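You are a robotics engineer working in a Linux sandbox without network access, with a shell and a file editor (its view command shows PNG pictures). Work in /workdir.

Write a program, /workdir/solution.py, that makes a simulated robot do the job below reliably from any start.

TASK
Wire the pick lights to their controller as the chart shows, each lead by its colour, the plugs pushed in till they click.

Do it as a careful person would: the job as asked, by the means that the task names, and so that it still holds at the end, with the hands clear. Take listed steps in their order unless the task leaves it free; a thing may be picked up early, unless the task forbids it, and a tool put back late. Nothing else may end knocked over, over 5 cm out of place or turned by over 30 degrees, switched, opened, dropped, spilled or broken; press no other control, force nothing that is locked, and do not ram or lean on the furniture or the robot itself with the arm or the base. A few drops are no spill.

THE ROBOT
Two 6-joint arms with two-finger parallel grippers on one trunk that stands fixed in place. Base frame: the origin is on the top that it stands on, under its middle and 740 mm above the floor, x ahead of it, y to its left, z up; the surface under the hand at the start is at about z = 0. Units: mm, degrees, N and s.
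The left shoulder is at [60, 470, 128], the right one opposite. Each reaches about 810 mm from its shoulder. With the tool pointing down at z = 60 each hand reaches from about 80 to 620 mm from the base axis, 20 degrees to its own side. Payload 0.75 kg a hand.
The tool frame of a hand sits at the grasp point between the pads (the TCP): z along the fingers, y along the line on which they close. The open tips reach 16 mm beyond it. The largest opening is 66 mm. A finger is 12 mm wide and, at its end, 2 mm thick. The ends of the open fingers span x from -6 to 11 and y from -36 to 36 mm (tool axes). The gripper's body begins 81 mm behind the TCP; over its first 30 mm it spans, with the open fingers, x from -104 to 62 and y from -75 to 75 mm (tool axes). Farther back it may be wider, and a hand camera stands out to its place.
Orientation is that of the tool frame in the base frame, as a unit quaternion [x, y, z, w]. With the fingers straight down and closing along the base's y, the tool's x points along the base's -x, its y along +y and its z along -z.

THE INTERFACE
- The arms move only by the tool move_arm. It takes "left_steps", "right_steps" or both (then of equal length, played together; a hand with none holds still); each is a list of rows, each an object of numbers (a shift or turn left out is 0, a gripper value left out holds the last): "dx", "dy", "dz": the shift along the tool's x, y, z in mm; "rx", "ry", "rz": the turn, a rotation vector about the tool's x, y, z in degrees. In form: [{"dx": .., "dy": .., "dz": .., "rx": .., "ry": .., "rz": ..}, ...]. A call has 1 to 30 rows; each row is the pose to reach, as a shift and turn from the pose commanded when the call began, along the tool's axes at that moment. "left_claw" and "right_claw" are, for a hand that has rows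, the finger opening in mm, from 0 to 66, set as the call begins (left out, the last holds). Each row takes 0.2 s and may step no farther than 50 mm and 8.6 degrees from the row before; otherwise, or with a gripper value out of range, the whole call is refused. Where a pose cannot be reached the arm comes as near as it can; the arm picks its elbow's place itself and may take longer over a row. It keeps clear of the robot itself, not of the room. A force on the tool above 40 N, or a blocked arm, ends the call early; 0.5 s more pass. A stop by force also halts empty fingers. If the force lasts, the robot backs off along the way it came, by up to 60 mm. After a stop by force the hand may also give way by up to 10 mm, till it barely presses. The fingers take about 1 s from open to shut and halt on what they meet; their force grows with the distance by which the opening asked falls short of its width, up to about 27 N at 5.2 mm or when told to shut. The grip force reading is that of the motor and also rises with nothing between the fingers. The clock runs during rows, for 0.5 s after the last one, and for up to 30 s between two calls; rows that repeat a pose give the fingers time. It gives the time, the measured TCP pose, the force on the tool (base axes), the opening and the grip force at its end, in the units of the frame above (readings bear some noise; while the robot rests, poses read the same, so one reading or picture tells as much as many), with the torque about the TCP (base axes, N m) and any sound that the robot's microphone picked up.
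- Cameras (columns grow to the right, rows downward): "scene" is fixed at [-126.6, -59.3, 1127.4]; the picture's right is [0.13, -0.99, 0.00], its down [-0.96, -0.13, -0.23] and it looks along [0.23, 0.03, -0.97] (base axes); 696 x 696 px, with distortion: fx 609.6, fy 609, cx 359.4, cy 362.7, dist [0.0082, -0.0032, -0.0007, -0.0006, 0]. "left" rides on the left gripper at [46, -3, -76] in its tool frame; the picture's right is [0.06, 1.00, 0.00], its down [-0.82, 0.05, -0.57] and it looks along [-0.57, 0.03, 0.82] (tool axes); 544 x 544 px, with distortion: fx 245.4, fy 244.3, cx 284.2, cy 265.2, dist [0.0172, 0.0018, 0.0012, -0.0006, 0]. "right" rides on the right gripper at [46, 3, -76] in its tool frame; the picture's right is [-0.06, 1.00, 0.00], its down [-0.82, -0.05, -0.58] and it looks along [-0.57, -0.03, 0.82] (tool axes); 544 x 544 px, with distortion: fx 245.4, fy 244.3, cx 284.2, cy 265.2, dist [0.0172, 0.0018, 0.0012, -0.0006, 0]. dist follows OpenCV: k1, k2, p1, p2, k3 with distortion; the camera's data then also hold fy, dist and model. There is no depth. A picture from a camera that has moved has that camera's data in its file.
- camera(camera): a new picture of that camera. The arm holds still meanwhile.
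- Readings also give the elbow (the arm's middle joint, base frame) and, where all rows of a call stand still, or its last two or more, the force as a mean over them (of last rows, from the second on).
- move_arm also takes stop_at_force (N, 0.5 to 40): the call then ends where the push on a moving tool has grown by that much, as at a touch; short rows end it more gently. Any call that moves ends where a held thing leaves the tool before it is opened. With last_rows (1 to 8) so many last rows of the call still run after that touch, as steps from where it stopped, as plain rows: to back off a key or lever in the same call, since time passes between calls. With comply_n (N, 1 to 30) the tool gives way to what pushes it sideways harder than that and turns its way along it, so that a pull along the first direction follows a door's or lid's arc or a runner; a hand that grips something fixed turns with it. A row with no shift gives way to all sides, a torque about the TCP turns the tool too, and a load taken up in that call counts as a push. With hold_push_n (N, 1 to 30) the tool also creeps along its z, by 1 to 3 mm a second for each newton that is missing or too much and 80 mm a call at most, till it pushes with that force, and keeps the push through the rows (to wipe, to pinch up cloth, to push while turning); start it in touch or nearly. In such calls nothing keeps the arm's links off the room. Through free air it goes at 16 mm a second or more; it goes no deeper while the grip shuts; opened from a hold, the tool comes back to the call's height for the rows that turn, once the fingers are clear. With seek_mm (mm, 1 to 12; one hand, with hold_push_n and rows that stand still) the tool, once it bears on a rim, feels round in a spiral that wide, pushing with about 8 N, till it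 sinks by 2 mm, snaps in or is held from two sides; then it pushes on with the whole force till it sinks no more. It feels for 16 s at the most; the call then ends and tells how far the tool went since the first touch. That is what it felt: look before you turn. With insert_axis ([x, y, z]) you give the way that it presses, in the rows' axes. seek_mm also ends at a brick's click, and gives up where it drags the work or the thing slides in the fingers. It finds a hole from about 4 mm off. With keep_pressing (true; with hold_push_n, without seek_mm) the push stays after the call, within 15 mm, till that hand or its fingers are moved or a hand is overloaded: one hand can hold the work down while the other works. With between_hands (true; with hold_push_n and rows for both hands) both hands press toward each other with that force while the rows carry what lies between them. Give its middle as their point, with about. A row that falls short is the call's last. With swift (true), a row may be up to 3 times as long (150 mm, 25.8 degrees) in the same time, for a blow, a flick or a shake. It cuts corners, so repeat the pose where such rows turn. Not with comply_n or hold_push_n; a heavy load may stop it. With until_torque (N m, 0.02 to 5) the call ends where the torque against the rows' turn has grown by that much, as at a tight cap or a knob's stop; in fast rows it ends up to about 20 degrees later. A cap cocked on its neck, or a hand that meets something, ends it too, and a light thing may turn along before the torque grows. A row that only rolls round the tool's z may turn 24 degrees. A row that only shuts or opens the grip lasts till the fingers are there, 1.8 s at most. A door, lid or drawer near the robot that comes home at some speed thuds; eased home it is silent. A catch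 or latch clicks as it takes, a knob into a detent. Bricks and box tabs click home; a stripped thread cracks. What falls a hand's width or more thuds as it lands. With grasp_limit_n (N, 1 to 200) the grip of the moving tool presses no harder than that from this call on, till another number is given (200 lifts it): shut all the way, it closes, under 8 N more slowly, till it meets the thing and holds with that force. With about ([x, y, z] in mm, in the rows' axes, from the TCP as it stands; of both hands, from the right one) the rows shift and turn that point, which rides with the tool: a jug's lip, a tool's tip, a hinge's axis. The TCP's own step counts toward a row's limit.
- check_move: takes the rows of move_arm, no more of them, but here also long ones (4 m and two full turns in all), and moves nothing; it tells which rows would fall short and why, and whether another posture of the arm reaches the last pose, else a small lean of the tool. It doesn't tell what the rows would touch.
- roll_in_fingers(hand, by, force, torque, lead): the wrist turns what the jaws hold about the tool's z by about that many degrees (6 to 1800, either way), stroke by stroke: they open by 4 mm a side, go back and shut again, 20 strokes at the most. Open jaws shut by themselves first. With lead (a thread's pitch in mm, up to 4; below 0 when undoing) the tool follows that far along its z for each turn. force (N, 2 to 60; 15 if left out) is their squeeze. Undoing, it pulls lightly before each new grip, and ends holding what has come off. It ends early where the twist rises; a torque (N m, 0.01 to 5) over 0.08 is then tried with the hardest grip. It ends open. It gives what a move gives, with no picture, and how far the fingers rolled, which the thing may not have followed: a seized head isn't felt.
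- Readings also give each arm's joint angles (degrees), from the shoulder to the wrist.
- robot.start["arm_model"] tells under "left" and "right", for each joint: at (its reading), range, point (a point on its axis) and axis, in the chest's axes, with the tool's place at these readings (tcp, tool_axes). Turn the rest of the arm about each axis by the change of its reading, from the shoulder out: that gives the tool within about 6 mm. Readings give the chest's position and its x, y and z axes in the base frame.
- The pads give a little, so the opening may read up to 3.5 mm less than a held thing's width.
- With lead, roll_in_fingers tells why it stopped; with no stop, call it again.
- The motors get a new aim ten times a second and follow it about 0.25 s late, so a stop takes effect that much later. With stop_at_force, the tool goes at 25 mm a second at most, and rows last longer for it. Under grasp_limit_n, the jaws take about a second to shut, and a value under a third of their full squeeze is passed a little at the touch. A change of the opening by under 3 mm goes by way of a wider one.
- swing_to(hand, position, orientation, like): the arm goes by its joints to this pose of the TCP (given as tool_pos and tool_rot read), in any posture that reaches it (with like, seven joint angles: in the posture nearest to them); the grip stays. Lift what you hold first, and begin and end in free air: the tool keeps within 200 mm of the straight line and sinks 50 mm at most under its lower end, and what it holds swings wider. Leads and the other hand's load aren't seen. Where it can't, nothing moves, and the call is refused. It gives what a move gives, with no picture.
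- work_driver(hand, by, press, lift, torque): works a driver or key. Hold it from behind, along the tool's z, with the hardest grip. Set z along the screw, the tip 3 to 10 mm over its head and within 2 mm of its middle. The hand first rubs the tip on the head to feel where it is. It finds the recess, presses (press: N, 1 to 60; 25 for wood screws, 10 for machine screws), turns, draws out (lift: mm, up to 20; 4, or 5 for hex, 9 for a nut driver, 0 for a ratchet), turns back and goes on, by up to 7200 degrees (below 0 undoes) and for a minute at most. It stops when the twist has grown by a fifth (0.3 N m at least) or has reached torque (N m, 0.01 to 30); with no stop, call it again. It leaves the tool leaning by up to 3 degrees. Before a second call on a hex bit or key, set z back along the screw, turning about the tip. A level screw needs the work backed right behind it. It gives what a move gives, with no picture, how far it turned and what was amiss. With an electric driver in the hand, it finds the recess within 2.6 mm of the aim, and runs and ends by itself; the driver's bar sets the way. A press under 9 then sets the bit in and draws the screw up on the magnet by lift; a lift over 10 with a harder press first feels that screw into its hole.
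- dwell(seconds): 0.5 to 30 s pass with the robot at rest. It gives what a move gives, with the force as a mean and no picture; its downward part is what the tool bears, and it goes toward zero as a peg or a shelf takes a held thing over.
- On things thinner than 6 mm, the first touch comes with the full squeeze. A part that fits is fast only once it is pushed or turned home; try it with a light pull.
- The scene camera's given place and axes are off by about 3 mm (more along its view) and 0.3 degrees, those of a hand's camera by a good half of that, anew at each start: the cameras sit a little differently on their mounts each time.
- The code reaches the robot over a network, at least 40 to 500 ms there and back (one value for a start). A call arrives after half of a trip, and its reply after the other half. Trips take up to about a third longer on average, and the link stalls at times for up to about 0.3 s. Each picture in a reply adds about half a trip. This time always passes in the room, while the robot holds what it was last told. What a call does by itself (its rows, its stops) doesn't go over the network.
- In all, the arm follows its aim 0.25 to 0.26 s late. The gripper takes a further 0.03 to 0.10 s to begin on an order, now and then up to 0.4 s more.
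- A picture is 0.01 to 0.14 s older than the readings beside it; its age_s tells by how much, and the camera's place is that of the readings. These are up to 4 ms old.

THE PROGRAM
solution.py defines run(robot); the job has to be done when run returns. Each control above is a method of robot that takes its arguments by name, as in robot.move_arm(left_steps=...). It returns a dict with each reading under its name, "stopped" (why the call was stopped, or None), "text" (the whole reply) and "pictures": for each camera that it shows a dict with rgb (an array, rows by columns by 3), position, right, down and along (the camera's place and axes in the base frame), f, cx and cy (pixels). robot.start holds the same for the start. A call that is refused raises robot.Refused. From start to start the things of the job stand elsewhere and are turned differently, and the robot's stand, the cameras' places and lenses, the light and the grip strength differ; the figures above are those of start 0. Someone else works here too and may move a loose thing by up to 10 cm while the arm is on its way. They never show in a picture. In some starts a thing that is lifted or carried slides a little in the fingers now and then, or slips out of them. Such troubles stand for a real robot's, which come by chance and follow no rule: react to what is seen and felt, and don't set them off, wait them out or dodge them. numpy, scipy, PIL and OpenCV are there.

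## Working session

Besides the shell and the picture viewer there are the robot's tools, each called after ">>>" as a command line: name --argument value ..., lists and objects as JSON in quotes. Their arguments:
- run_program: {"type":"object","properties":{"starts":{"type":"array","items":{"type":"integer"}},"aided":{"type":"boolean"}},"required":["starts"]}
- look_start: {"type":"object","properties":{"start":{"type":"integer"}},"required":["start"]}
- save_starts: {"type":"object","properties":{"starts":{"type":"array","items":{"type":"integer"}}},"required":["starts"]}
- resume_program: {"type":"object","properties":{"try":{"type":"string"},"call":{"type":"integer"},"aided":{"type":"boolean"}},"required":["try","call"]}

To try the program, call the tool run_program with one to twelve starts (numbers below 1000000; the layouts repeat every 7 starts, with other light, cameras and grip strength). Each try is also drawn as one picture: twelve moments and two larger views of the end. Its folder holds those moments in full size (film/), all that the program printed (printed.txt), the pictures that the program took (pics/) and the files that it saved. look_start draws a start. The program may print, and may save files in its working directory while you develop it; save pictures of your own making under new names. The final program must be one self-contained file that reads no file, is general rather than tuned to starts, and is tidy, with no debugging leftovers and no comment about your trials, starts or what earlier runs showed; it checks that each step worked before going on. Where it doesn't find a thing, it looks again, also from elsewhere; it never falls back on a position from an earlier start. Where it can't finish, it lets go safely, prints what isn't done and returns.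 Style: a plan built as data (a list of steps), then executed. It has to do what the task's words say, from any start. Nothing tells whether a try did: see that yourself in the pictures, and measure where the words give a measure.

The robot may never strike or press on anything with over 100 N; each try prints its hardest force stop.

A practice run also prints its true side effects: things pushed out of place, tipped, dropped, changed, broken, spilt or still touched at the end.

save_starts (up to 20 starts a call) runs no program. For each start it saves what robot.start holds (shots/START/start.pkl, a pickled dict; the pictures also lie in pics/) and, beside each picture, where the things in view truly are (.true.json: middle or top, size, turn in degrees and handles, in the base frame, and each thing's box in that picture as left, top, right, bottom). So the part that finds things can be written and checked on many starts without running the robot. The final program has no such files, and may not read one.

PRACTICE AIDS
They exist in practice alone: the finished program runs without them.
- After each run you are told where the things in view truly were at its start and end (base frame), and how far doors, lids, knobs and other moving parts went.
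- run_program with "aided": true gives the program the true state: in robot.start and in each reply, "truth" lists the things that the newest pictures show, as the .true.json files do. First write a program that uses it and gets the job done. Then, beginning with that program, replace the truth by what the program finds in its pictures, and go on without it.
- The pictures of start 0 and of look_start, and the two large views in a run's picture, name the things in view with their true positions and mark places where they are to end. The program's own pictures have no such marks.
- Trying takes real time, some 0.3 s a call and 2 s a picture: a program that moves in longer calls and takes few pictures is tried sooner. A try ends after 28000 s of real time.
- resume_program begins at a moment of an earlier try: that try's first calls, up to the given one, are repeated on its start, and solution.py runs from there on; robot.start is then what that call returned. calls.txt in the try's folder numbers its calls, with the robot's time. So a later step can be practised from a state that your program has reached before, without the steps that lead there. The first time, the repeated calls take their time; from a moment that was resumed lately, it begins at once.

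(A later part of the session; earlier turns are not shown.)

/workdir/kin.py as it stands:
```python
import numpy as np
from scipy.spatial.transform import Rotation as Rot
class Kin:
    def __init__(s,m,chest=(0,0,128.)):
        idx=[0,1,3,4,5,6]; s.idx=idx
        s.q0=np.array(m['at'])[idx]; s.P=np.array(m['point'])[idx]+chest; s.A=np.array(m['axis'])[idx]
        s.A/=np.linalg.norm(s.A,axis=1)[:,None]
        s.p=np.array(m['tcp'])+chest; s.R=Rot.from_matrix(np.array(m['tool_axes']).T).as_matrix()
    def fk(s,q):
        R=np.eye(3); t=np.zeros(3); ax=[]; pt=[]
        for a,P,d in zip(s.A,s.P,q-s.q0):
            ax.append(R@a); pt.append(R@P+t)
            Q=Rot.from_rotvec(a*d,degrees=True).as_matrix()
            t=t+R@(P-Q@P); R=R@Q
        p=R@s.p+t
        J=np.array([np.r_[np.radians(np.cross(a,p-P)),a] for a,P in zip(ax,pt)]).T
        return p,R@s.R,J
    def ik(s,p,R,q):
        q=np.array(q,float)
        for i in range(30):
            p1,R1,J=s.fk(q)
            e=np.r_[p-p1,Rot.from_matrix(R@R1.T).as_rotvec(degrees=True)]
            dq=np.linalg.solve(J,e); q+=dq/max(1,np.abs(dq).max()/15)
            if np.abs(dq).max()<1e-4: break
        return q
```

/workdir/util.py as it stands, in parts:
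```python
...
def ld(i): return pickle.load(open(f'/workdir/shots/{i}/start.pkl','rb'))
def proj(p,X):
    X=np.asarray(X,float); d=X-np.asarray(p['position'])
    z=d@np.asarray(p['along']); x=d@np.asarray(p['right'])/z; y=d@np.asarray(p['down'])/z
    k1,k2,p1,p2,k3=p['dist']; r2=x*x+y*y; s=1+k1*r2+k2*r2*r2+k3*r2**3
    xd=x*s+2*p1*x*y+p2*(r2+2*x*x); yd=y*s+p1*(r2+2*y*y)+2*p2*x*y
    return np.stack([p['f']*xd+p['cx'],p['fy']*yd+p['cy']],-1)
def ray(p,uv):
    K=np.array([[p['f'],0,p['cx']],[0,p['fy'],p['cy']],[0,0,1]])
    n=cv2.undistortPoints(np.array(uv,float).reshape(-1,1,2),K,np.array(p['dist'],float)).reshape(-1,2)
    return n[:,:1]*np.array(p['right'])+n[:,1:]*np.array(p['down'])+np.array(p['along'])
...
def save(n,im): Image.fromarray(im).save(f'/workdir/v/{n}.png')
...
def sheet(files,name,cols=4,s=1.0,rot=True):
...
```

View /workdir/v/s.png

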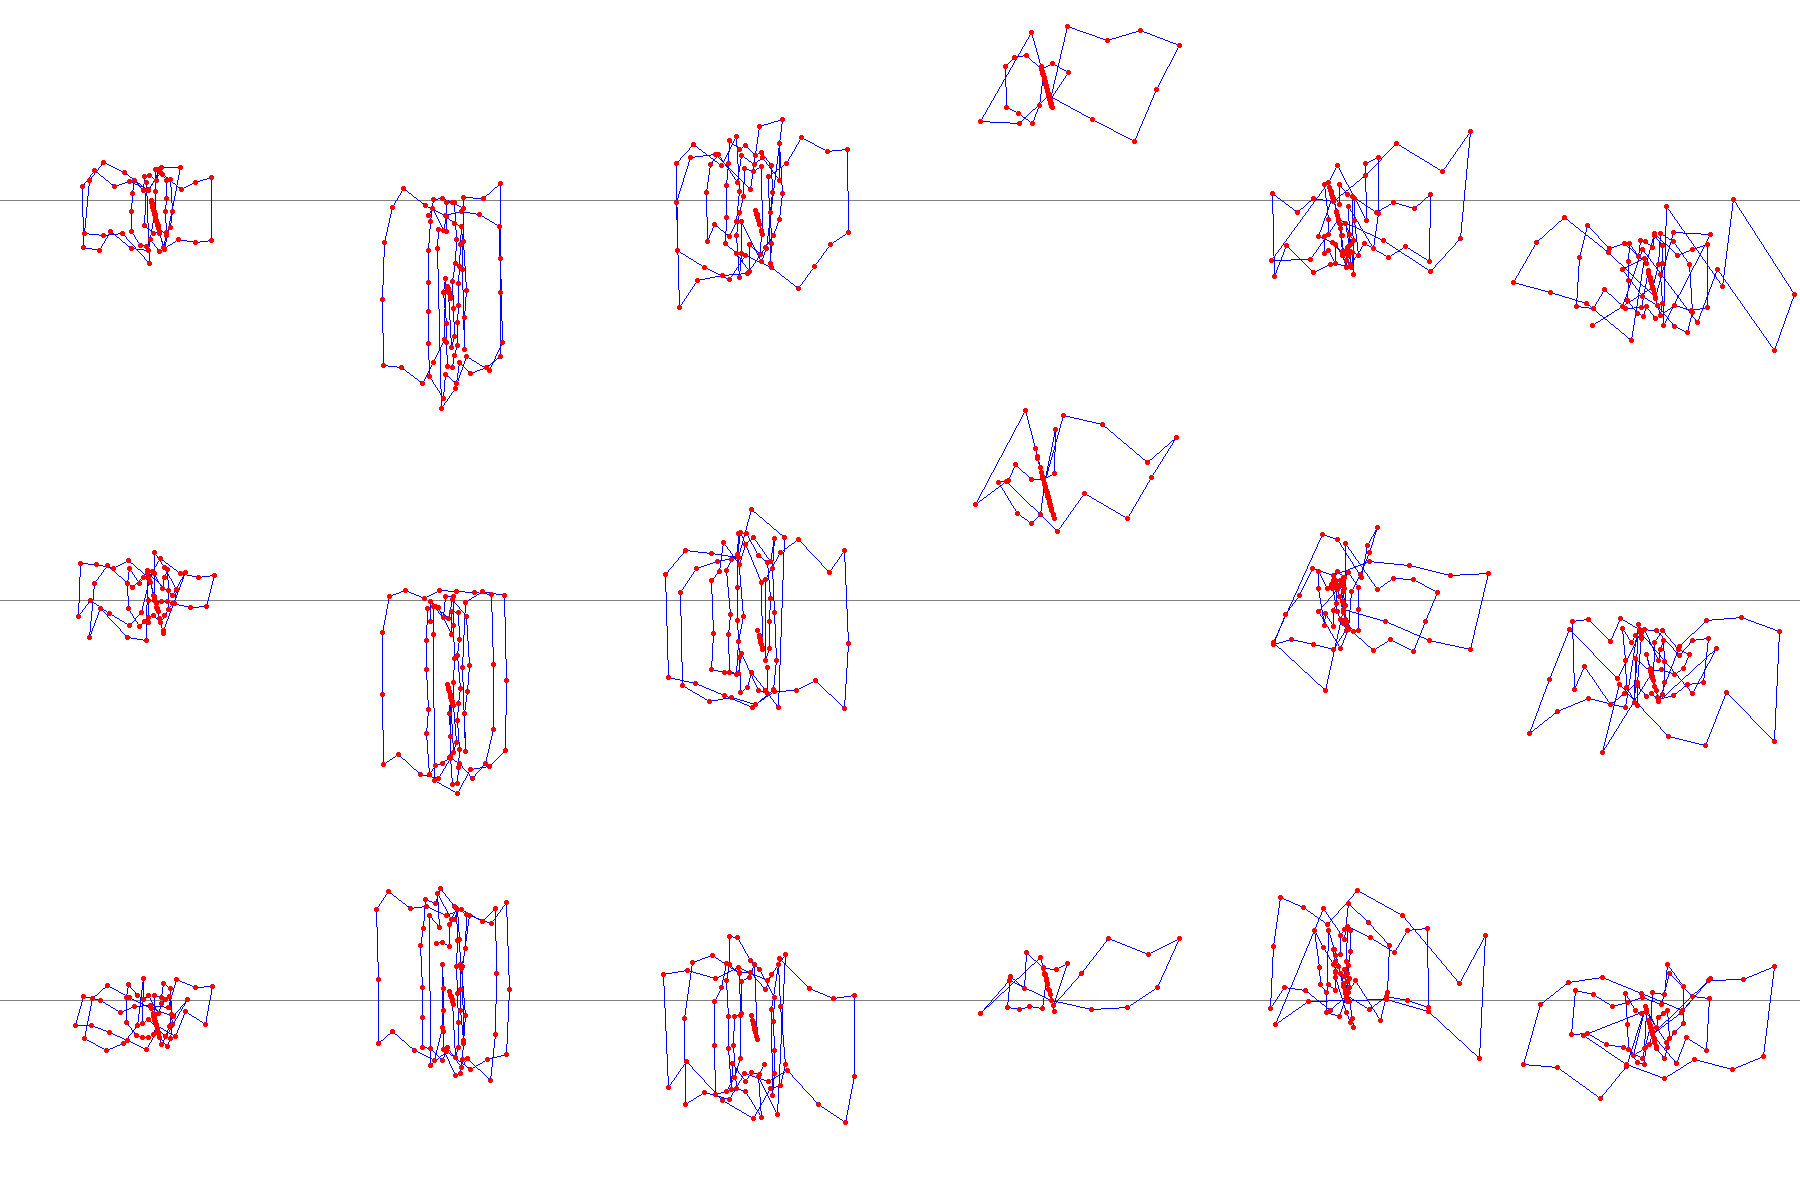

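```bash
cd /workdir; cat > an2.py <<'E'
from kin import *
import pickle
np.set_printoptions(precision=3,suppress=True,linewidth=150)
for s in range(3):
    m,LOG=pickle.load(open(f'runs/004_start{s}/log.pkl','rb'))
    K=Kin(m['left']); E=[];T=[];Q=[]
    for n,cp,cR,r in LOG[2:]:
        qm=np.array(r['left_joint angles'])[K.idx]
        p=np.array(r['left_tool_pos']); R=Rot.from_quat(r['left_tool_rot']).as_matrix()
        q=K.ik(p,R,qm); qc=K.ik(cp,cR,qm); J=K.fk(q)[2]
        tau=np.degrees(J[:3]).T@np.array(r['left_wrist_force'])/1000+J[3:].T@np.array(r['left_moment'])
        E.append(qc-q);T.append(tau);Q.append(q)
    E=np.array(E);T=np.array(T);Q=np.array(Q)
    dq=np.diff(Q,axis=0)
    for j in range(6):
        a,b=np.polyfit(E[:,j],T[:,j],1); res=T[:,j]-a*E[:,j]-b
        up=dq[:,j]>0.2; dn=dq[:,j]<-0.2
        print(s,j,'Nm/deg %.2f  e0 %.2f res %.3f Nm = %.2f deg | band %.2f sd %.2f | tau up %.2f dn %.2f'%(a,-b/a,res.std(),res.std()/abs(a),(E[1:][up,j].mean()-E[1:][dn,j].mean())/2,(E[1:][up,j].std()+E[1:][dn,j].std())/2,T[1:][up,j].mean(),T[1:][dn,j].mean()))
E
python3 an2.py
```

```text
0 0 Nm/deg -0.39  e0 -0.05 res 0.176 Nm = 0.45 deg | band 0.24 sd 0.06 | tau up -0.11 dn 0.02
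0 1 Nm/deg -0.20  e0 0.19 res 0.419 Nm = 2.10 deg | band 0.63 sd 0.10 | tau up 0.10 dn 0.22
0 2 Nm/deg -3.08  e0 -0.07 res 0.519 Nm = 0.17 deg | band 0.39 sd 0.15 | tau up -1.42 dn 1.34
0 3 Nm/deg -0.10  e0 1.17 res 0.099 Nm = 1.00 deg | band 0.20 sd 0.15 | tau up -0.04 dn 0.04
0 4 Nm/deg 1.03  e0 -0.12 res 0.567 Nm = 0.55 deg | band 0.23 sd 0.17 | tau up 0.26 dn -0.48
0 5 Nm/deg -0.01  e0 0.06 res 0.029 Nm = 2.34 deg | band 0.21 sd 0.18 | tau up 0.01 dn 0.01
1 0 Nm/deg -0.35  e0 0.06 res 0.162 Nm = 0.46 deg | band 0.15 sd 0.09 | tau up -0.01 dn 0.02
1 1 Nm/deg -0.07  e0 2.31 res 0.467 Nm = 7.11 deg | band 0.64 sd 0.09 | tau up 0.16 dn 0.22
1 2 Nm/deg -2.89  e0 -0.15 res 0.582 Nm = 0.20 deg | band 0.51 sd 0.11 | tau up -1.71 dn 1.71
1 3 Nm/deg 0.00  e0 -8.85 res 0.095 Nm = 32.32 deg | band 0.17 sd 0.18 | tau up -0.04 dn 0.06
1 4 Nm/deg 1.71  e0 0.06 res 0.614 Nm = 0.36 deg | band 0.20 sd 0.20 | tau up 0.36 dn -0.52
1 5 Nm/deg -0.03  e0 -0.23 res 0.023 Nm = 0.83 deg | band 0.20 sd 0.17 | tau up -0.00 dn 0.01
2 0 Nm/deg -0.20  e0 -0.25 res 0.164 Nm = 0.80 deg | band 0.13 sd 0.08 | tau up -0.04 dn 0.00
2 1 Nm/deg -0.10  e0 2.27 res 0.427 Nm = 4.22 deg | band 0.54 sd 0.07 | tau up 0.17 dn 0.26
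2 2 Nm/deg -3.16  e0 -0.24 res 0.629 Nm = 0.20 deg | band 0.44 sd 0.13 | tau up -1.68 dn 1.59
2 3 Nm/deg -0.04  e0 0.15 res 0.086 Nm = 1.96 deg | band 0.14 sd 0.12 | tau up -0.04 dn -0.02
2 4 Nm/deg 1.21  e0 0.31 res 0.649 Nm = 0.54 deg | band 0.25 sd 0.14 | tau up 0.39 dn -0.63
2 5 Nm/deg -0.02  e0 0.03 res 0.022 Nm = 1.16 deg | band 0.22 sd 0.13 | tau up -0.01 dn 0.01
```

```bash
cd /workdir; cat > dev_arm.py <<'E'
import numpy as np, pickle, time
from scipy.spatial.transform import Rotation as Rot
np.set_printoptions(precision=1,suppress=True,linewidth=200)
LOG=[]
OUT=open('log.txt','w')
def say(*a): print(*a,file=OUT,flush=True)
def down(yaw=0.0, pitch=0.0):
    return (Rot.from_euler('z', yaw, degrees=True)*Rot.from_euler('y', 180-pitch, degrees=True)).as_matrix()
def rv(R): return Rot.from_matrix(R).as_rotvec(degrees=True)
def rm(w): return Rot.from_rotvec(w,degrees=True).as_matrix()
BAND=np.array([0.2,0.6,0.47,0.2,0.25,0.22])
class Arm:
    def __init__(s, robot, name):
        s.r, s.n = robot, name
        s.K=Kin(robot.start['arm_model'][name])
        s.read(robot.start); s.e=np.zeros(6); s.k=0; s.sure=np.zeros(6)
    def read(s,r):
        s.last=r
        s.p=np.array(r[s.n+'_tool_pos']); s.R=Rot.from_quat(r[s.n+'_tool_rot']).as_matrix()
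        s.q=s.K.ik(s.p,s.R,np.array(r[s.n+'_joint angles'])[s.K.idx])
    def go(s, p, R, claw=None, step=30, hold=0, tag='', **kw):
        p=np.array(p,float); d=p-s.p; w=rv(R@s.R.T)
        n = int(max(1, np.ceil(np.linalg.norm(d)/step), np.ceil(np.linalg.norm(w)/7)))
        c0,C0,_=s.K.fk(s.q+s.e); q=s.q; e=s.e.copy(); rows=[]; qs=s.q.copy()
        for i in range(1,n+1):
            q1=s.K.ik(s.p+d*i/n,rm(w*i/n)@s.R,q)
            mv=np.abs(q1-qs)>0.04
            e=np.where(mv,np.sign(q1-qs)*BAND,e); qs=np.where(mv,q1,qs); q=q1
            c,C,_=s.K.fk(q+e)
            rows.append(dict(zip(('dx','dy','dz','rx','ry','rz'), map(float, np.r_[C0.T@(c-c0), rv(C0.T@C)]))))
        rows+=rows[-1:]*hold
        kw[s.n+'_steps']=rows
        if claw is not None: kw[s.n+'_claw'] = claw
        q0=s.q
        s.read(s.r.move_arm(**kw))
        big=np.abs(s.q-q0)>5; moved=np.abs(s.q-q0)>0.12
        track=q+e-s.q
        s.e=np.where(big|bool(s.last['stopped']),e,np.where(moved,0.5*(track+e),track))
        s.note(tag,p,R)
    def note(s,tag,p,R):
        extra=[l for l in s.last['text'].split('\n') if not l.startswith(('left_','right_','chest','time_s','left joints','right joints'))]
        LOG.append((s.n,tag,p,R,{k:v for k,v in s.last.items() if k not in ('pictures',)}))
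        say(s.n,tag,'to',p,'err',s.p-p,rv(s.R@R.T),'F',s.last[s.n+'_wrist_force'],'gap',s.last[s.n+'_finger_gap'],s.last[s.n+'_gripper_force'],s.last['stopped'],extra)
    def snap(s,cam=None):
        r = s.r.camera(camera=cam or s.n); pic=r['pictures'][cam or s.n]
        pic=dict(pic,tool_p=s.p,tool_R=s.R,q=s.q,gap=s.last[s.n+'_finger_gap'],truth=r.get('truth'),hand=s.n,e=s.e.copy())
        pickle.dump(pic, open(f'{s.n}_{s.k:03d}.pkl', 'wb')); say('  snap',s.k); s.k += 1
        return pic
E
cat > exp.py <<'E'
def run(robot):
    L = Arm(robot, 'left')
    t=[x for x in robot.start['truth'] if x['name']=='green plug'] if isinstance(robot.start['truth'],list) else None
    say(str(robot.start['truth'])[:300])
    c=np.array([145.,57,0]); yaw=-35
    L.go([200,300,200],down())
    L.go(c+[0,0,90],down(yaw),claw=36); L.snap()
    L.go(c+[0,0,50],down(yaw)); L.snap()
    L.go(c+[0,0,35],down(yaw)); L.snap()
    L.go(c+[0,0,5],down(yaw),step=3,stop_at_force=6,tag='touch'); L.snap()
    L.go(L.p+[0,0,1.5],down(yaw)); L.snap()
    L.go(L.p,L.R,claw=0,hold=4,tag='grip'); L.snap()
    L.go(c+[0,0,60],down(yaw)); L.snap(); L.snap('scene')
    L.go([150,165,60],down(0)); L.snap(); L.snap('scene')
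    for x in (170,190,205):
        L.go([x,165,42],down(0)); L.snap()
    L.go([190,284,42],down(0)); L.snap(); L.snap('scene')
    L.go([205,284,42],down(0)); L.snap()
    L.go([190,-5,60],down(0)); L.snap(); L.snap('scene')
    L.go([205,-5,42],down(0)); L.snap()
    pickle.dump((robot.start['arm_model'],LOG),open('log.pkl','wb'))
E
cat kin.py dev_arm.py exp.py > solution.py
```

```text
(no output)
```

>>> run_program --starts '[0]' --aided true

```text
start 0: the program ran to its end; ended at 36 s after 35 calls; force stops 0; side effects: pick green lead b is still touched; picture: runs/005_start0/film.png
truly, at the start (base frame, mm): red lead middle [108.0, -5.0, 3.0]; red plug middle [208.0, -21.0, 7.0], turned -125.0 degrees; red plug middle [156.0, -95.0, 7.0], turned -125.0 degrees; green lead middle [88.0, 129.0, 3.0]; green plug middle [196.0, 131.0, 7.0], turned -125.0 degrees; green plug middle [145.0, 57.0, 7.0], turned -125.0 degrees; blue lead middle [-29.0, 234.0, 3.0]; blue plug middle [69.0, 261.0, 7.0], turned -101.0 degrees; blue plug middle [51.0, 173.0, 7.0], turned -101.0 degrees; yellow lead middle [-12.0, -167.0, 3.0]; yellow plug middle [89.0, -150.0, 7.0], turned -106.0 degrees; yellow plug middle [63.0, -236.0, 7.0], turned -106.0 degrees; clip box middle [180.0, 600.0, 9.0], turned -95.0 degrees; wiring chart middle [434.0, -16.0, 131.0], turned -87.0 degrees; soap box middle [50.0, 600.0, 9.0], turned -86.0 degrees
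truly, at the end (base frame, mm): red lead middle [108.0, -5.0, 3.0]; red plug middle [208.0, -21.0, 7.0], turned -126.0 degrees; red plug middle [156.0, -95.0, 7.0], turned -125.0 degrees; green lead middle [117.0, 37.0, 9.0]; green plug middle [206.0, 122.0, 7.0], turned -76.0 degrees; green plug middle [199.0, -10.0, 25.0], turned -90.0 degrees; blue lead middle [-30.0, 235.0, 3.0]; blue plug middle [69.0, 261.0, 7.0], turned -102.0 degrees; blue plug middle [50.0, 170.0, 7.0], turned -104.0 degrees; yellow lead middle [-12.0, -167.0, 3.0]; yellow plug middle [89.0, -150.0, 7.0], turned -106.0 degrees; yellow plug middle [63.0, -236.0, 7.0], turned -106.0 degrees; wiring chart middle [434.0, -16.0, 131.0], turned -87.0 degrees
truly, parts that move: teal mailer right inner wall turns from 90 (shut) to 0 (open) degrees: 0 at the start, 0 to 0 on the way, 0 at the end
```

```bash
cd /workdir; d=runs/$(ls -t runs | head -1); echo $d; cat $d/log.txt; python3 -c "
from util import *
f=sorted(glob.glob('$d/pics/*.png'))[3:]
sheet(f,'s',5,0.72)"
```

```text
runs/005_start0
[{'name': 'red lead', 'centre': [108.0, -5.0, 3.0], 'corners': [[189.0, -8.0, 7.0], [94.0, 46.0, 2.0], [59.0, -3.0, 2.0], [137.0, -81.0, 7.0]], 'top_z': 7.0}, {'name': 'red plug', 'centre': [208.0, -21.0, 7.0], 'size': [16.0, 13.0, 51.0], 'yaw': -125.0, 'tilt': 90, 'foot_top_z': [0.0, 13.0]}, {'name
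left  to [200. 300. 200.] err [-0.5  0.7 -0.8] [ 0.2 -0.2  0. ] F [1.6, -2.6, 2.6] gap 65.9 0.0 None []
left  to [145.  57.  90.] err [ 3.1  2.8 -5.6] [ 0.9 -0.5  0.1] F [-1.3, 4.9, 0.7] gap 36.0 0.1 None []
  snap 0
left  to [145.  57.  50.] err [ 3.   1.6 -0.9] [ 0.6 -0.5 -0.2] F [-0.7, -0.2, 2.5] gap 36.0 0.0 None []
  snap 1
left  to [145.  57.  35.] err [ 2.6  0.1 -0.1] [ 0.2 -0.5 -0.3] F [0.5, 0.3, 2.2] gap 36.0 0.0 None []
  snap 2
left touch to [145.  57.   5.] err [ 2.8 -1.2 14.4] [-0.1 -0.7 -0.9] F [-0.3, -1.7, 3.3] gap 35.6 0.2 stopped in row 9 (left hand): the force on the tool changed by as much as was asked; the commanded pose now lies on the row's line, as far along as the tool got ["stopped in row 9 (left hand): the force on the tool changed by as much as was asked; the commanded pose now lies on the row's line, as far along as the tool got"]
  snap 3
left  to [147.8  55.8  20.9] err [2.1 1.1 2. ] [ 0.6 -0.1  0.6] F [-1.6, 3.2, -1.2] gap 36.0 0.0 None []
  snap 4
left grip to [149.9  56.9  22.9] err [ 0.1 -0.4  0.4] [-0.1  0.   0.3] F [-0.2, 1.8, 0.0] gap 14.6 26.7 None []
  snap 5
left  to [145.  57.  60.] err [ 1.  -0.3  3.3] [0.1 0.1 0.2] F [0.3, -1.3, -4.0] gap 14.6 27.1 None []
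  snap 6
  snap 7
left  to [150. 165.  60.] err [-1.4 -2.4  1.4] [-1.   0.   0.2] F [1.1, -5.4, -0.5] gap 14.6 27.1 None []
  snap 8
  snap 9
left  to [170. 165.  42.] err [ 0.8 -0.5  1.2] [0. 0. 0.] F [-1.6, 3.1, 0.3] gap 14.6 27.3 None []
  snap 10
left  to [190. 165.  42.] err [ 0.3 -0.1  0.5] [ 0.2  0.  -0.2] F [-1.8, 4.5, 0.1] gap 14.6 27.3 None []
  snap 11
left  to [205. 165.  42.] err [-1.2 -0.6 -0.1] [-0.   0.1  0.2] F [-2.7, 4.5, -0.5] gap 14.6 26.5 None []
  snap 12
left  to [190. 284.  42.] err [-0.4  0.7  1.3] [-0.7 -0.1 -0.1] F [1.8, -3.9, -1.2] gap 14.6 27.0 None []
  snap 13
  snap 14
left  to [205. 284.  42.] err [-0.2  0.  -1.2] [0.2 0.5 0.1] F [-3.1, 2.3, -1.4] gap 14.6 26.8 None []
  snap 15
left  to [190.  -5.  60.] err [ 1.9  1.1 -3.8] [0.6 0.1 0.1] F [-1.3, 6.5, 0.0] gap 14.6 27.2 None []
  snap 16
  snap 17
left  to [205.  -5.  42.] err [1.1 0.8 0.2] [0.2 0.  0.1] F [0.7, 0.2, 2.2] gap 14.6 27.3 None []
  snap 18
```

View /workdir/v/s.png

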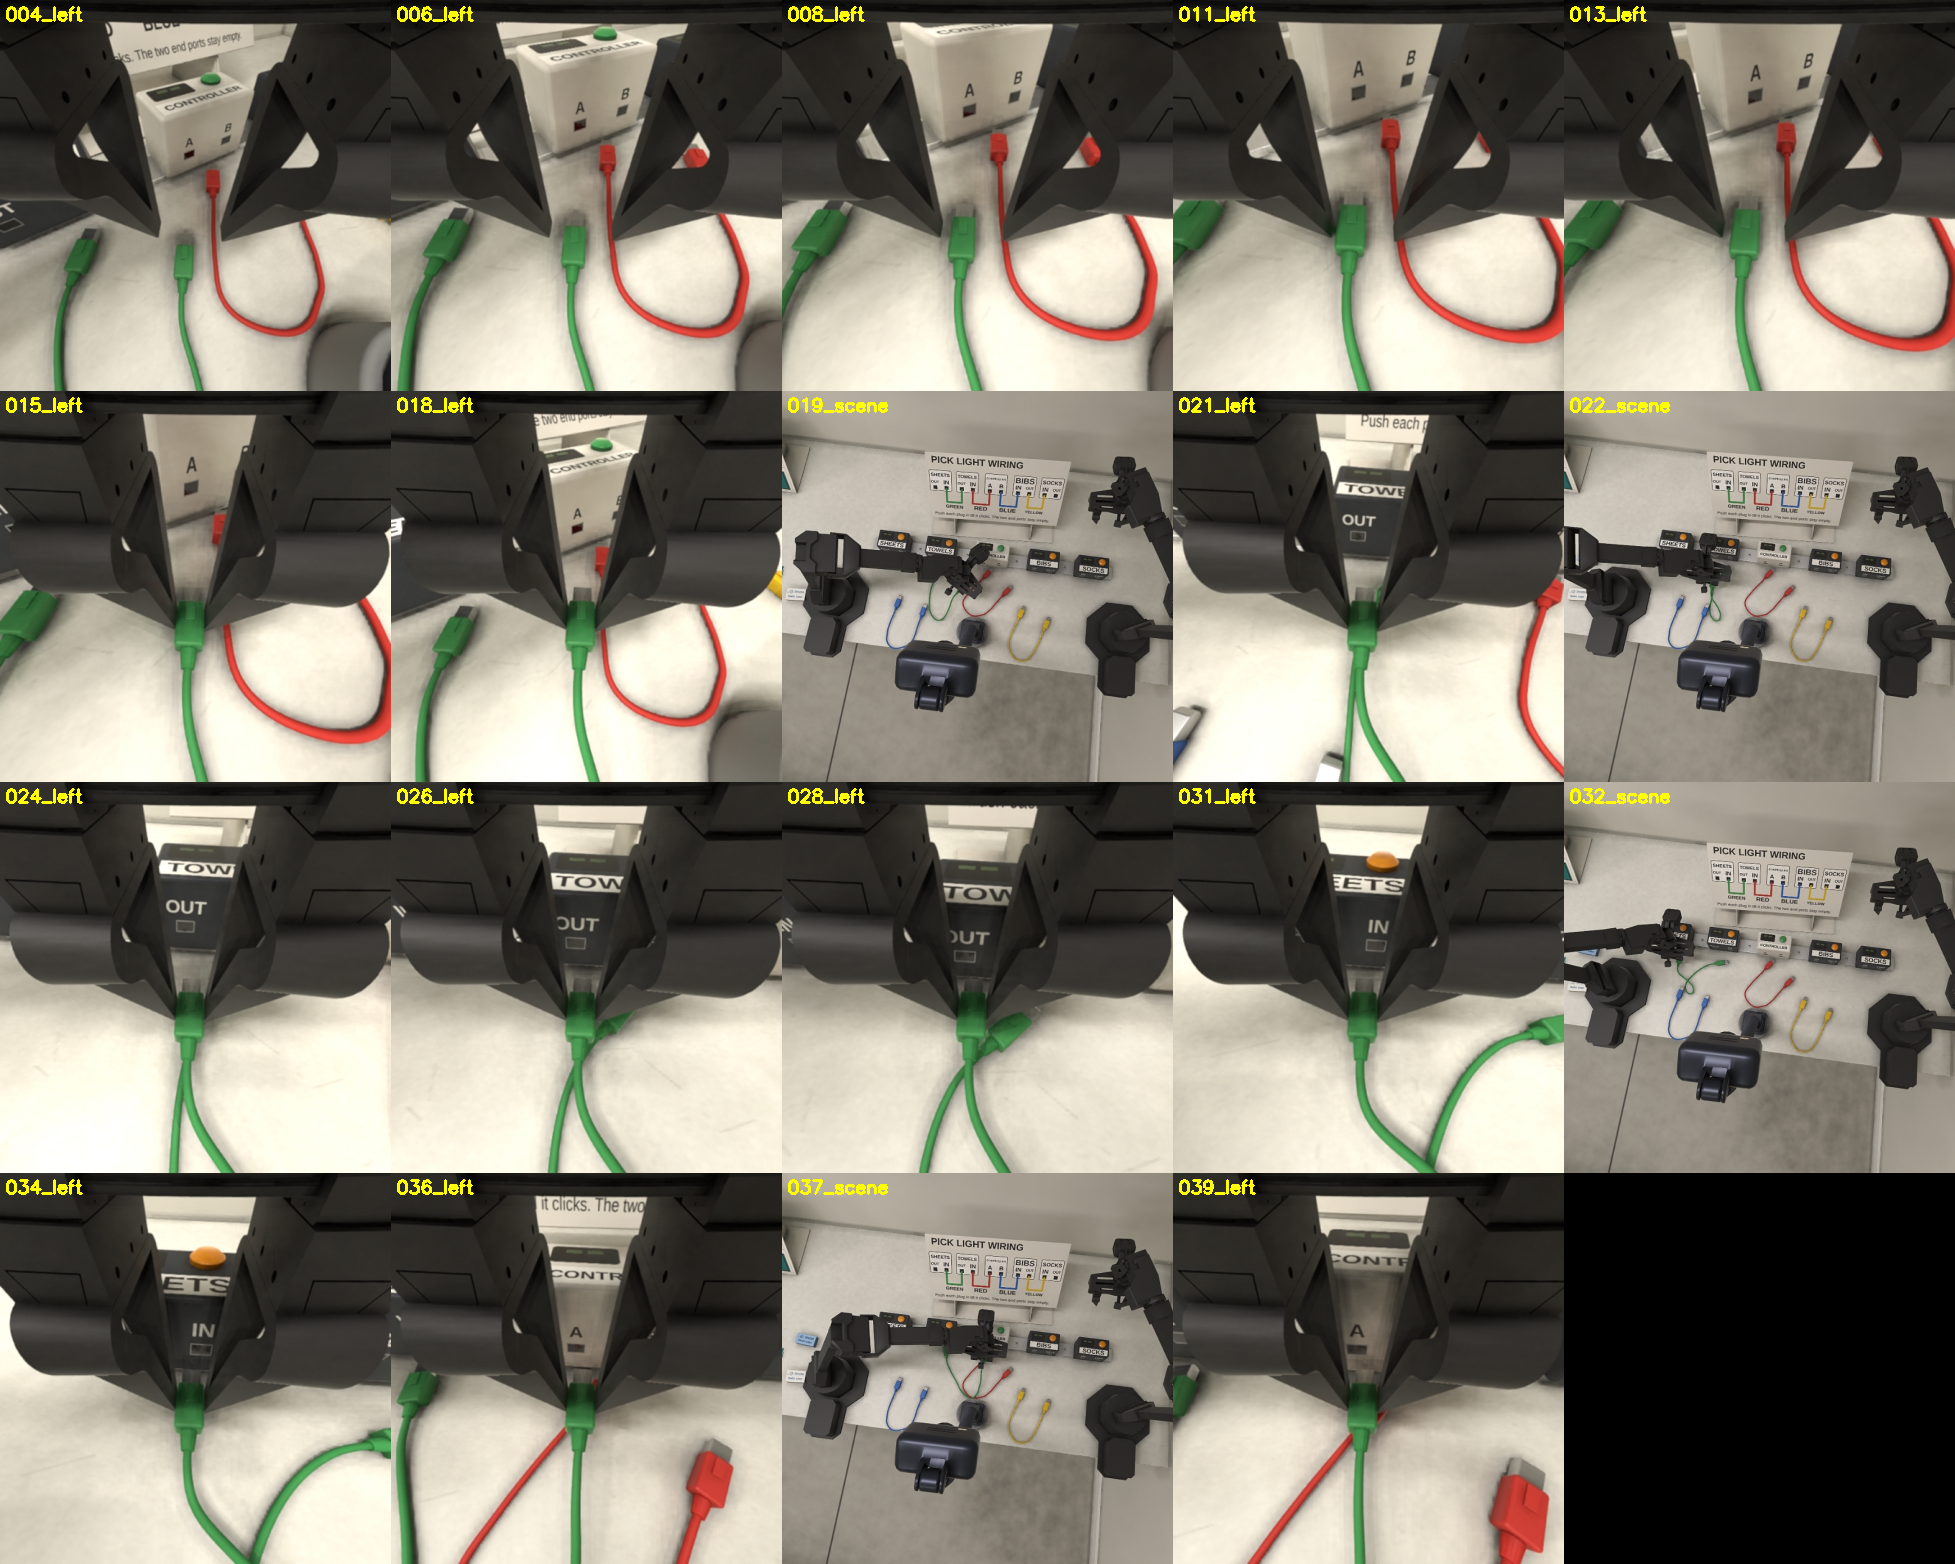

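```bash
cd /workdir; python3 -c "
from util import *
def im(n): return np.array(Image.open('runs/005_start0/pics/'+n+'.png').convert('RGB'))[::-1,::-1]
z=lambda a,s:cv2.resize(a,None,fx=s,fy=s,interpolation=cv2.INTER_CUBIC)
g=lambda a:(255*(a/255.)**0.6).astype(np.uint8)
save('s',np.hstack([z(g(im(n)[130:400,205:325]),4) for n in ('018_left','026_left','034_left','039_left')]))"
```

```text
(no output)
```

View /workdir/v/s.png

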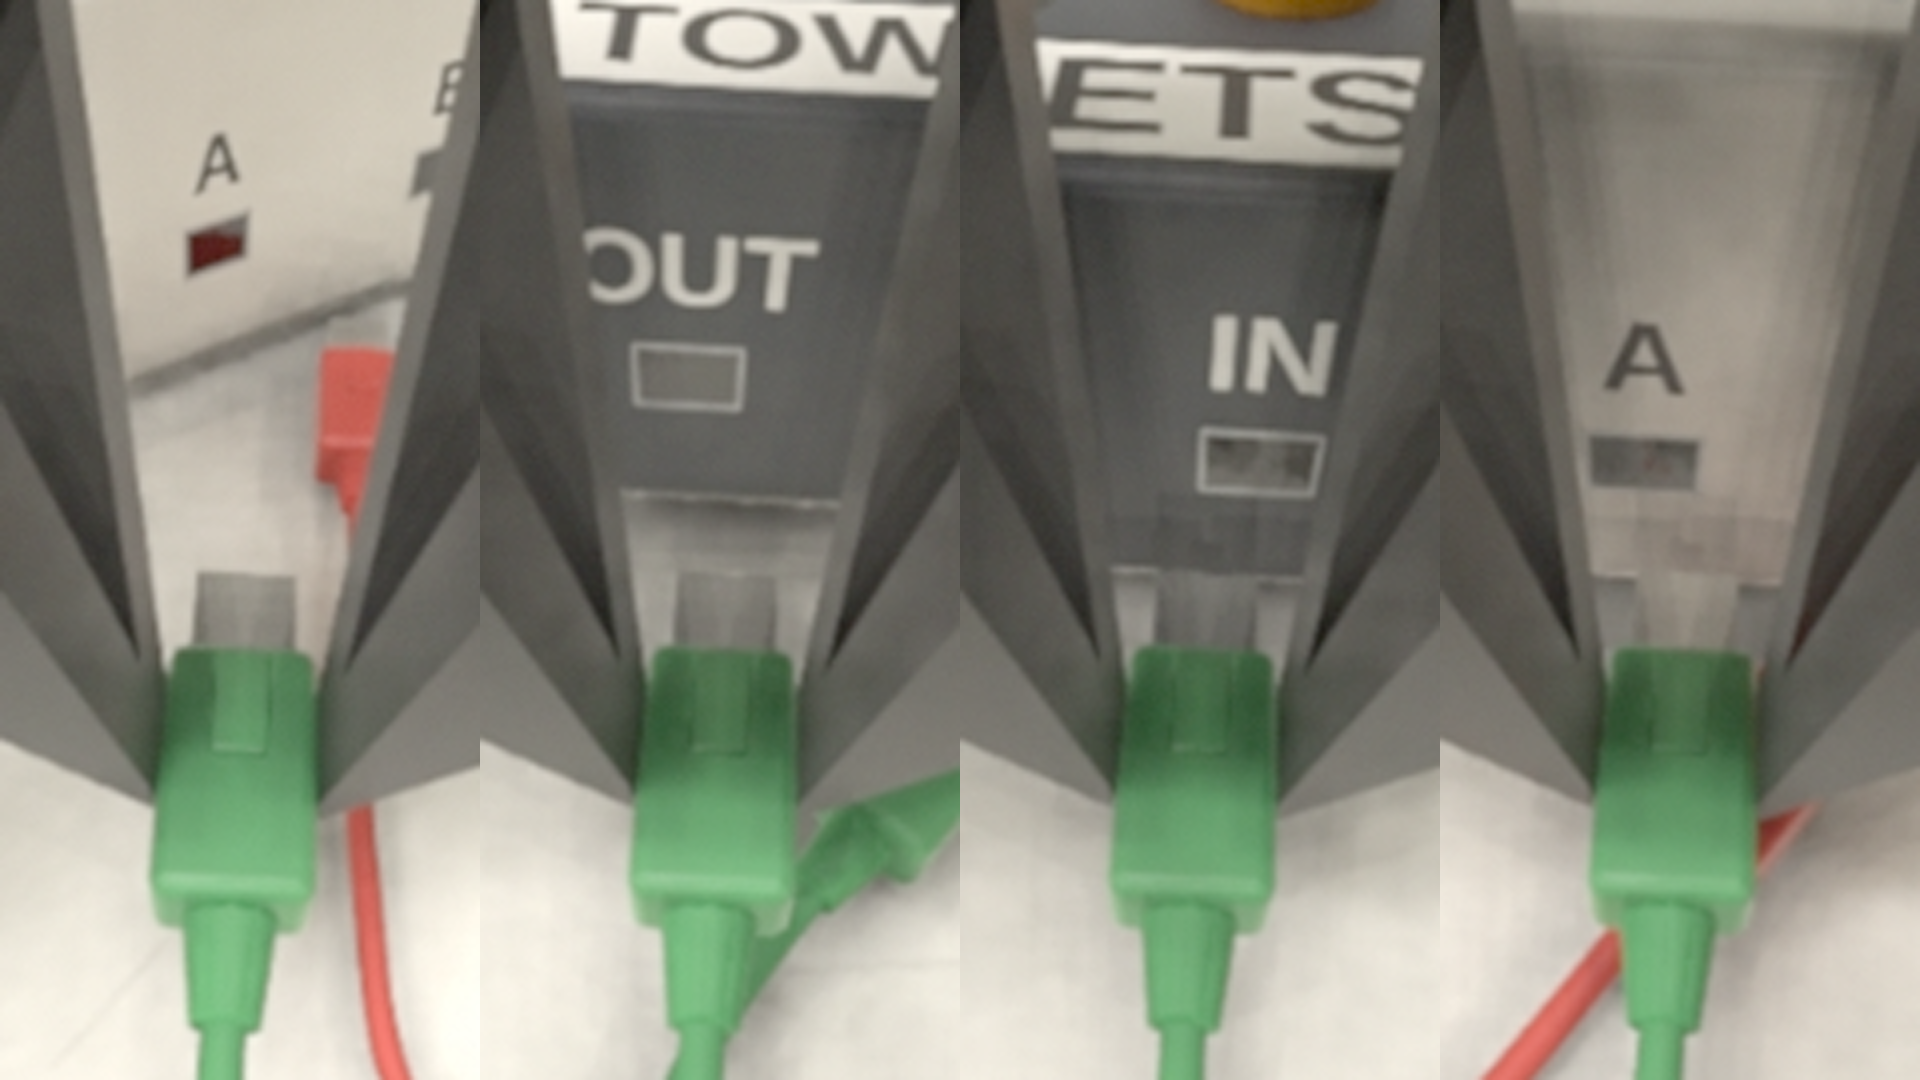

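```bash
cd /workdir; cat > cal1.py <<'E'
from util import *
from scipy.optimize import least_squares
np.set_printoptions(precision=2,suppress=True,linewidth=150)
B=np.array([[287,277,62],[287,114,62],[287,-58,72],[287,-232,62],[287,-394,62.]])
obs=[];P={}
for i in range(20):
    p=ld(i)['pictures']['scene'];P[i]=p
    hsv=cv2.cvtColor(p['rgb'],cv2.COLOR_RGB2HSV)
    for k,b in enumerate(B):
        uv=proj(p,b); h=hsv[...,0].astype(int)
        m=((hsv[...,1]>110)&(hsv[...,2]>70)&(((h>8)&(h<22)) if k!=2 else ((h>50)&(h<85)))).astype(np.uint8)
        n,lab,st,c=cv2.connectedComponentsWithStats(m)
        ex=np.pi*(11*p['f']/np.linalg.norm(b-p['position']))**2
        for j in range(1,n):
            if np.linalg.norm(c[j]-uv)<12 and st[j,4]>0.6*ex: obs.append((i,k,c[j],st[j,4]/ex))
    t=json.load(open(f'shots/{i}/pics/000_scene.true.json'))['things']
print(len(obs),np.median([o[3] for o in obs]))
from scipy.spatial.transform import Rotation as Rot
def cam(i,d):
    p=dict(P[i]);R=Rot.from_rotvec(d[3:],degrees=True).as_matrix();p['position']=p['position']+d[:3]
    for a in('right','down','along'):p[a]=R@p[a]
    return p
def f(x):
    b=x[:15].reshape(5,3);d=x[15:].reshape(20,6);C=[cam(i,d[i]) for i in range(20)]
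    return np.r_[np.concatenate([(proj(C[i],b[k])-c)/0.25 for i,k,c,_ in obs]),(d/[3,3,4,.25,.25,.25]).ravel()]
r=least_squares(f,np.r_[B.ravel(),np.zeros(120)],loss='soft_l1');print(r.x[:15].reshape(5,3),np.abs(r.fun[:2*len(obs)]).mean()*.25); print(r.x[15:].reshape(20,6).std(0))
pickle.dump([cam(i,r.x[15:].reshape(20,6)[i]) for i in range(20)],open('cams.pkl','wb'))
E
python3 cal1.py
cat > cal2.py <<'E'
from util import *
C=pickle.load(open('cams.pkl','rb'))
def plane(p,o,u,v,w,h,s):
    a=np.arange(0,w,1/s);b=np.arange(0,h,1/s)
    X=np.array(o)+a[None,:,None]*np.array(u)+b[:,None,None]*np.array(v)
    uv=proj(p,X).astype(np.float32); return cv2.remap(p['rgb'],uv[...,0],uv[...,1],cv2.INTER_CUBIC)
import sys
rows=[]
for z in (58,62,66):
    ims=[plane(C[i],(320,380,z),(0,-1,0),(-1,0,0),820,90,2.3).astype(float) for i in (0,1,5,7,8,9,10,17,18,6)]
    rows.append(np.median([a/a.mean()*110 for a in ims],0))
for x in (240,244,248):
    ims=[plane(C[i],(x,380,80),(0,-1,0),(0,0,-1),820,90,2.3).astype(float) for i in (6,13,12,19,11,2,4)]
    rows.append(np.median([a/a.mean()*110 for a in ims],0))
save('s',np.clip(np.vstack(rows),0,255).astype(np.uint8))
E
python3 cal2.py
```

```text
75 1.2012735266801124
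[[ 277.13  273.79   75.43]
 [ 277.03  114.16   75.64]
 [ 278.39  -56.32   87.3 ]
 [ 276.53 -224.8    76.52]
 [ 276.09 -383.87   77.44]] 0.04368960187113733
[1.09 1.56 2.94 0.12 0.18 0.17]
```

View /workdir/v/s.png

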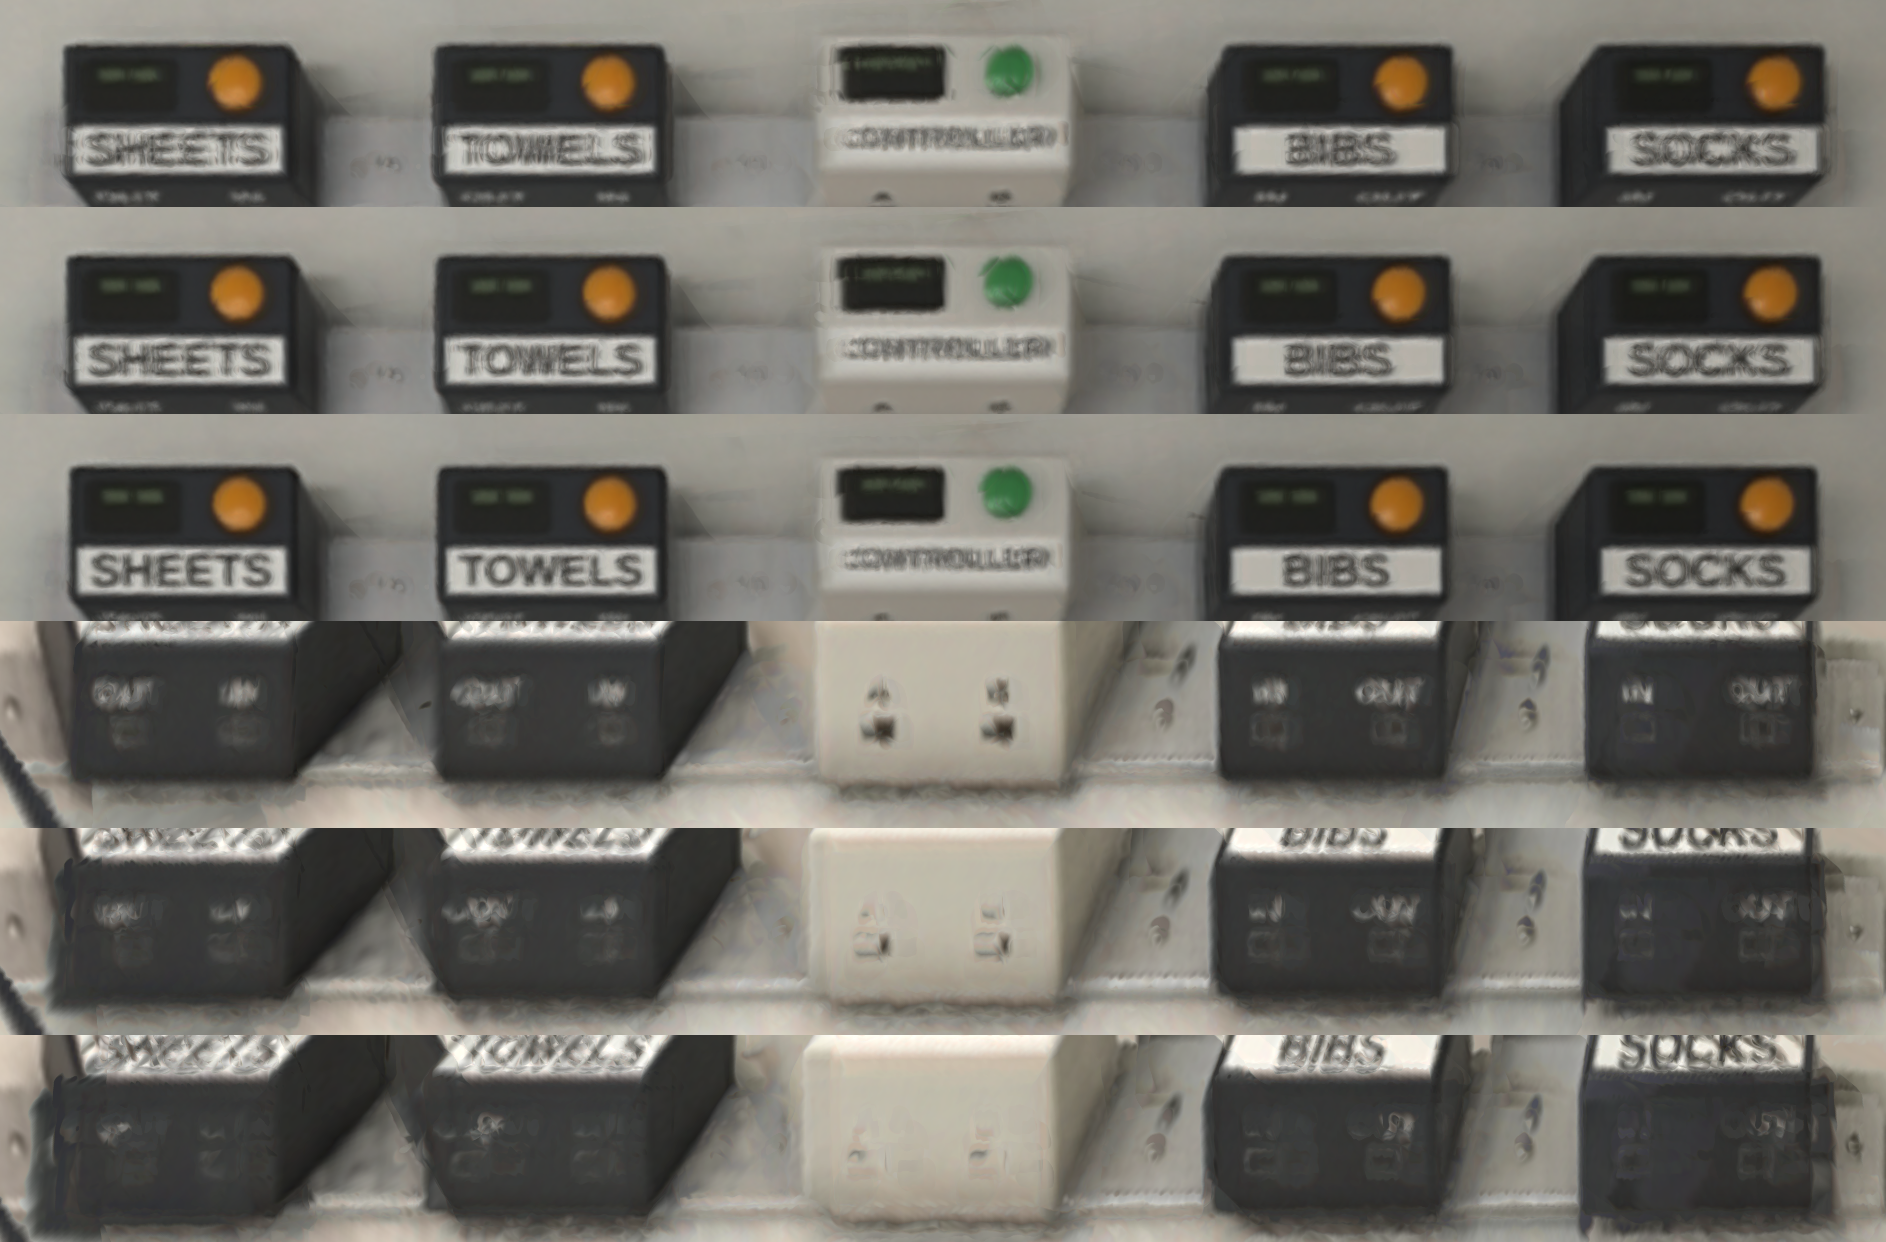

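```bash
cd /workdir; cat > exp.py <<'E'
def run(robot):
    rng=np.random.default_rng(int(robot.start['pictures']['scene']['f']*10))
    for name,sg,ys in (('left',1,[300,300,300,220,140,140,140,50,-30,-30,-30,-60]),('right',-1,[-360,-360,-360,-280,-200,-200,-200,-110,-30,-30,-30,20])):
        A=Arm(robot,name)
        A.go([200,sg*300,220],down())
        for y in ys+ys[::-2]:
            yaw=rng.choice([0,0,1])*rng.uniform(-45,45); x=rng.uniform(130,200); z=rng.uniform(45,75) if rng.random()<.7 else rng.uniform(75,140)
            p=np.array([x,y-(238-x+30)*np.tan(np.radians(yaw))*0.8,z]); p[1]=np.clip(p[1]*sg,-75,350)*sg
            A.go(p,down(yaw,rng.choice([0,0,1])*rng.uniform(-8,8))); A.snap()
        A.go([200,sg*330,220],down())
        robot.start.update({k:v for k,v in A.last.items() if k not in('pictures','arm_model')})
    pickle.dump((robot.start['arm_model'],LOG),open('log.pkl','wb'))
E
cat kin.py dev_arm.py exp.py > solution.py
cat > cal3.py <<'E'
from util import *
C=pickle.load(open('cams.pkl','rb'))
ims=[]
for i in (6,13):
    ims.append(cv2.resize(C[i]['rgb'][150:400,370:660],None,fx=3,fy=3,interpolation=cv2.INTER_CUBIC))
save('s',np.hstack(ims))
def tri(obs):
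    A=np.zeros((3,3));b=np.zeros(3)
    for i,uv in obs:
        d=ray(C[i],uv)[0];d/=np.linalg.norm(d);M=np.eye(3)-np.outer(d,d);A+=M;b+=M@C[i]['position']
    return np.linalg.solve(A,b).round()
# layout 0 seen in starts 0 and 14
print('top right',tri([(0,(515,126)),(14,(214,71))]),'bottom right',tri([(0,(489,240)),(14,(282,176))]),'top left',tri([(0,(255,108)),(14,(5,259))]))
print('pole foot',tri([(0,(339,429)),(14,(329,413)),(9,(423,403)),(17,(414,398))]))
E
python3 cal3.py
```

```text
top right [ 493. -224.  261.] bottom right [ 370. -226.   99.] top left [515. 213. 198.]
pole foot [ 3.  0. 29.]
```

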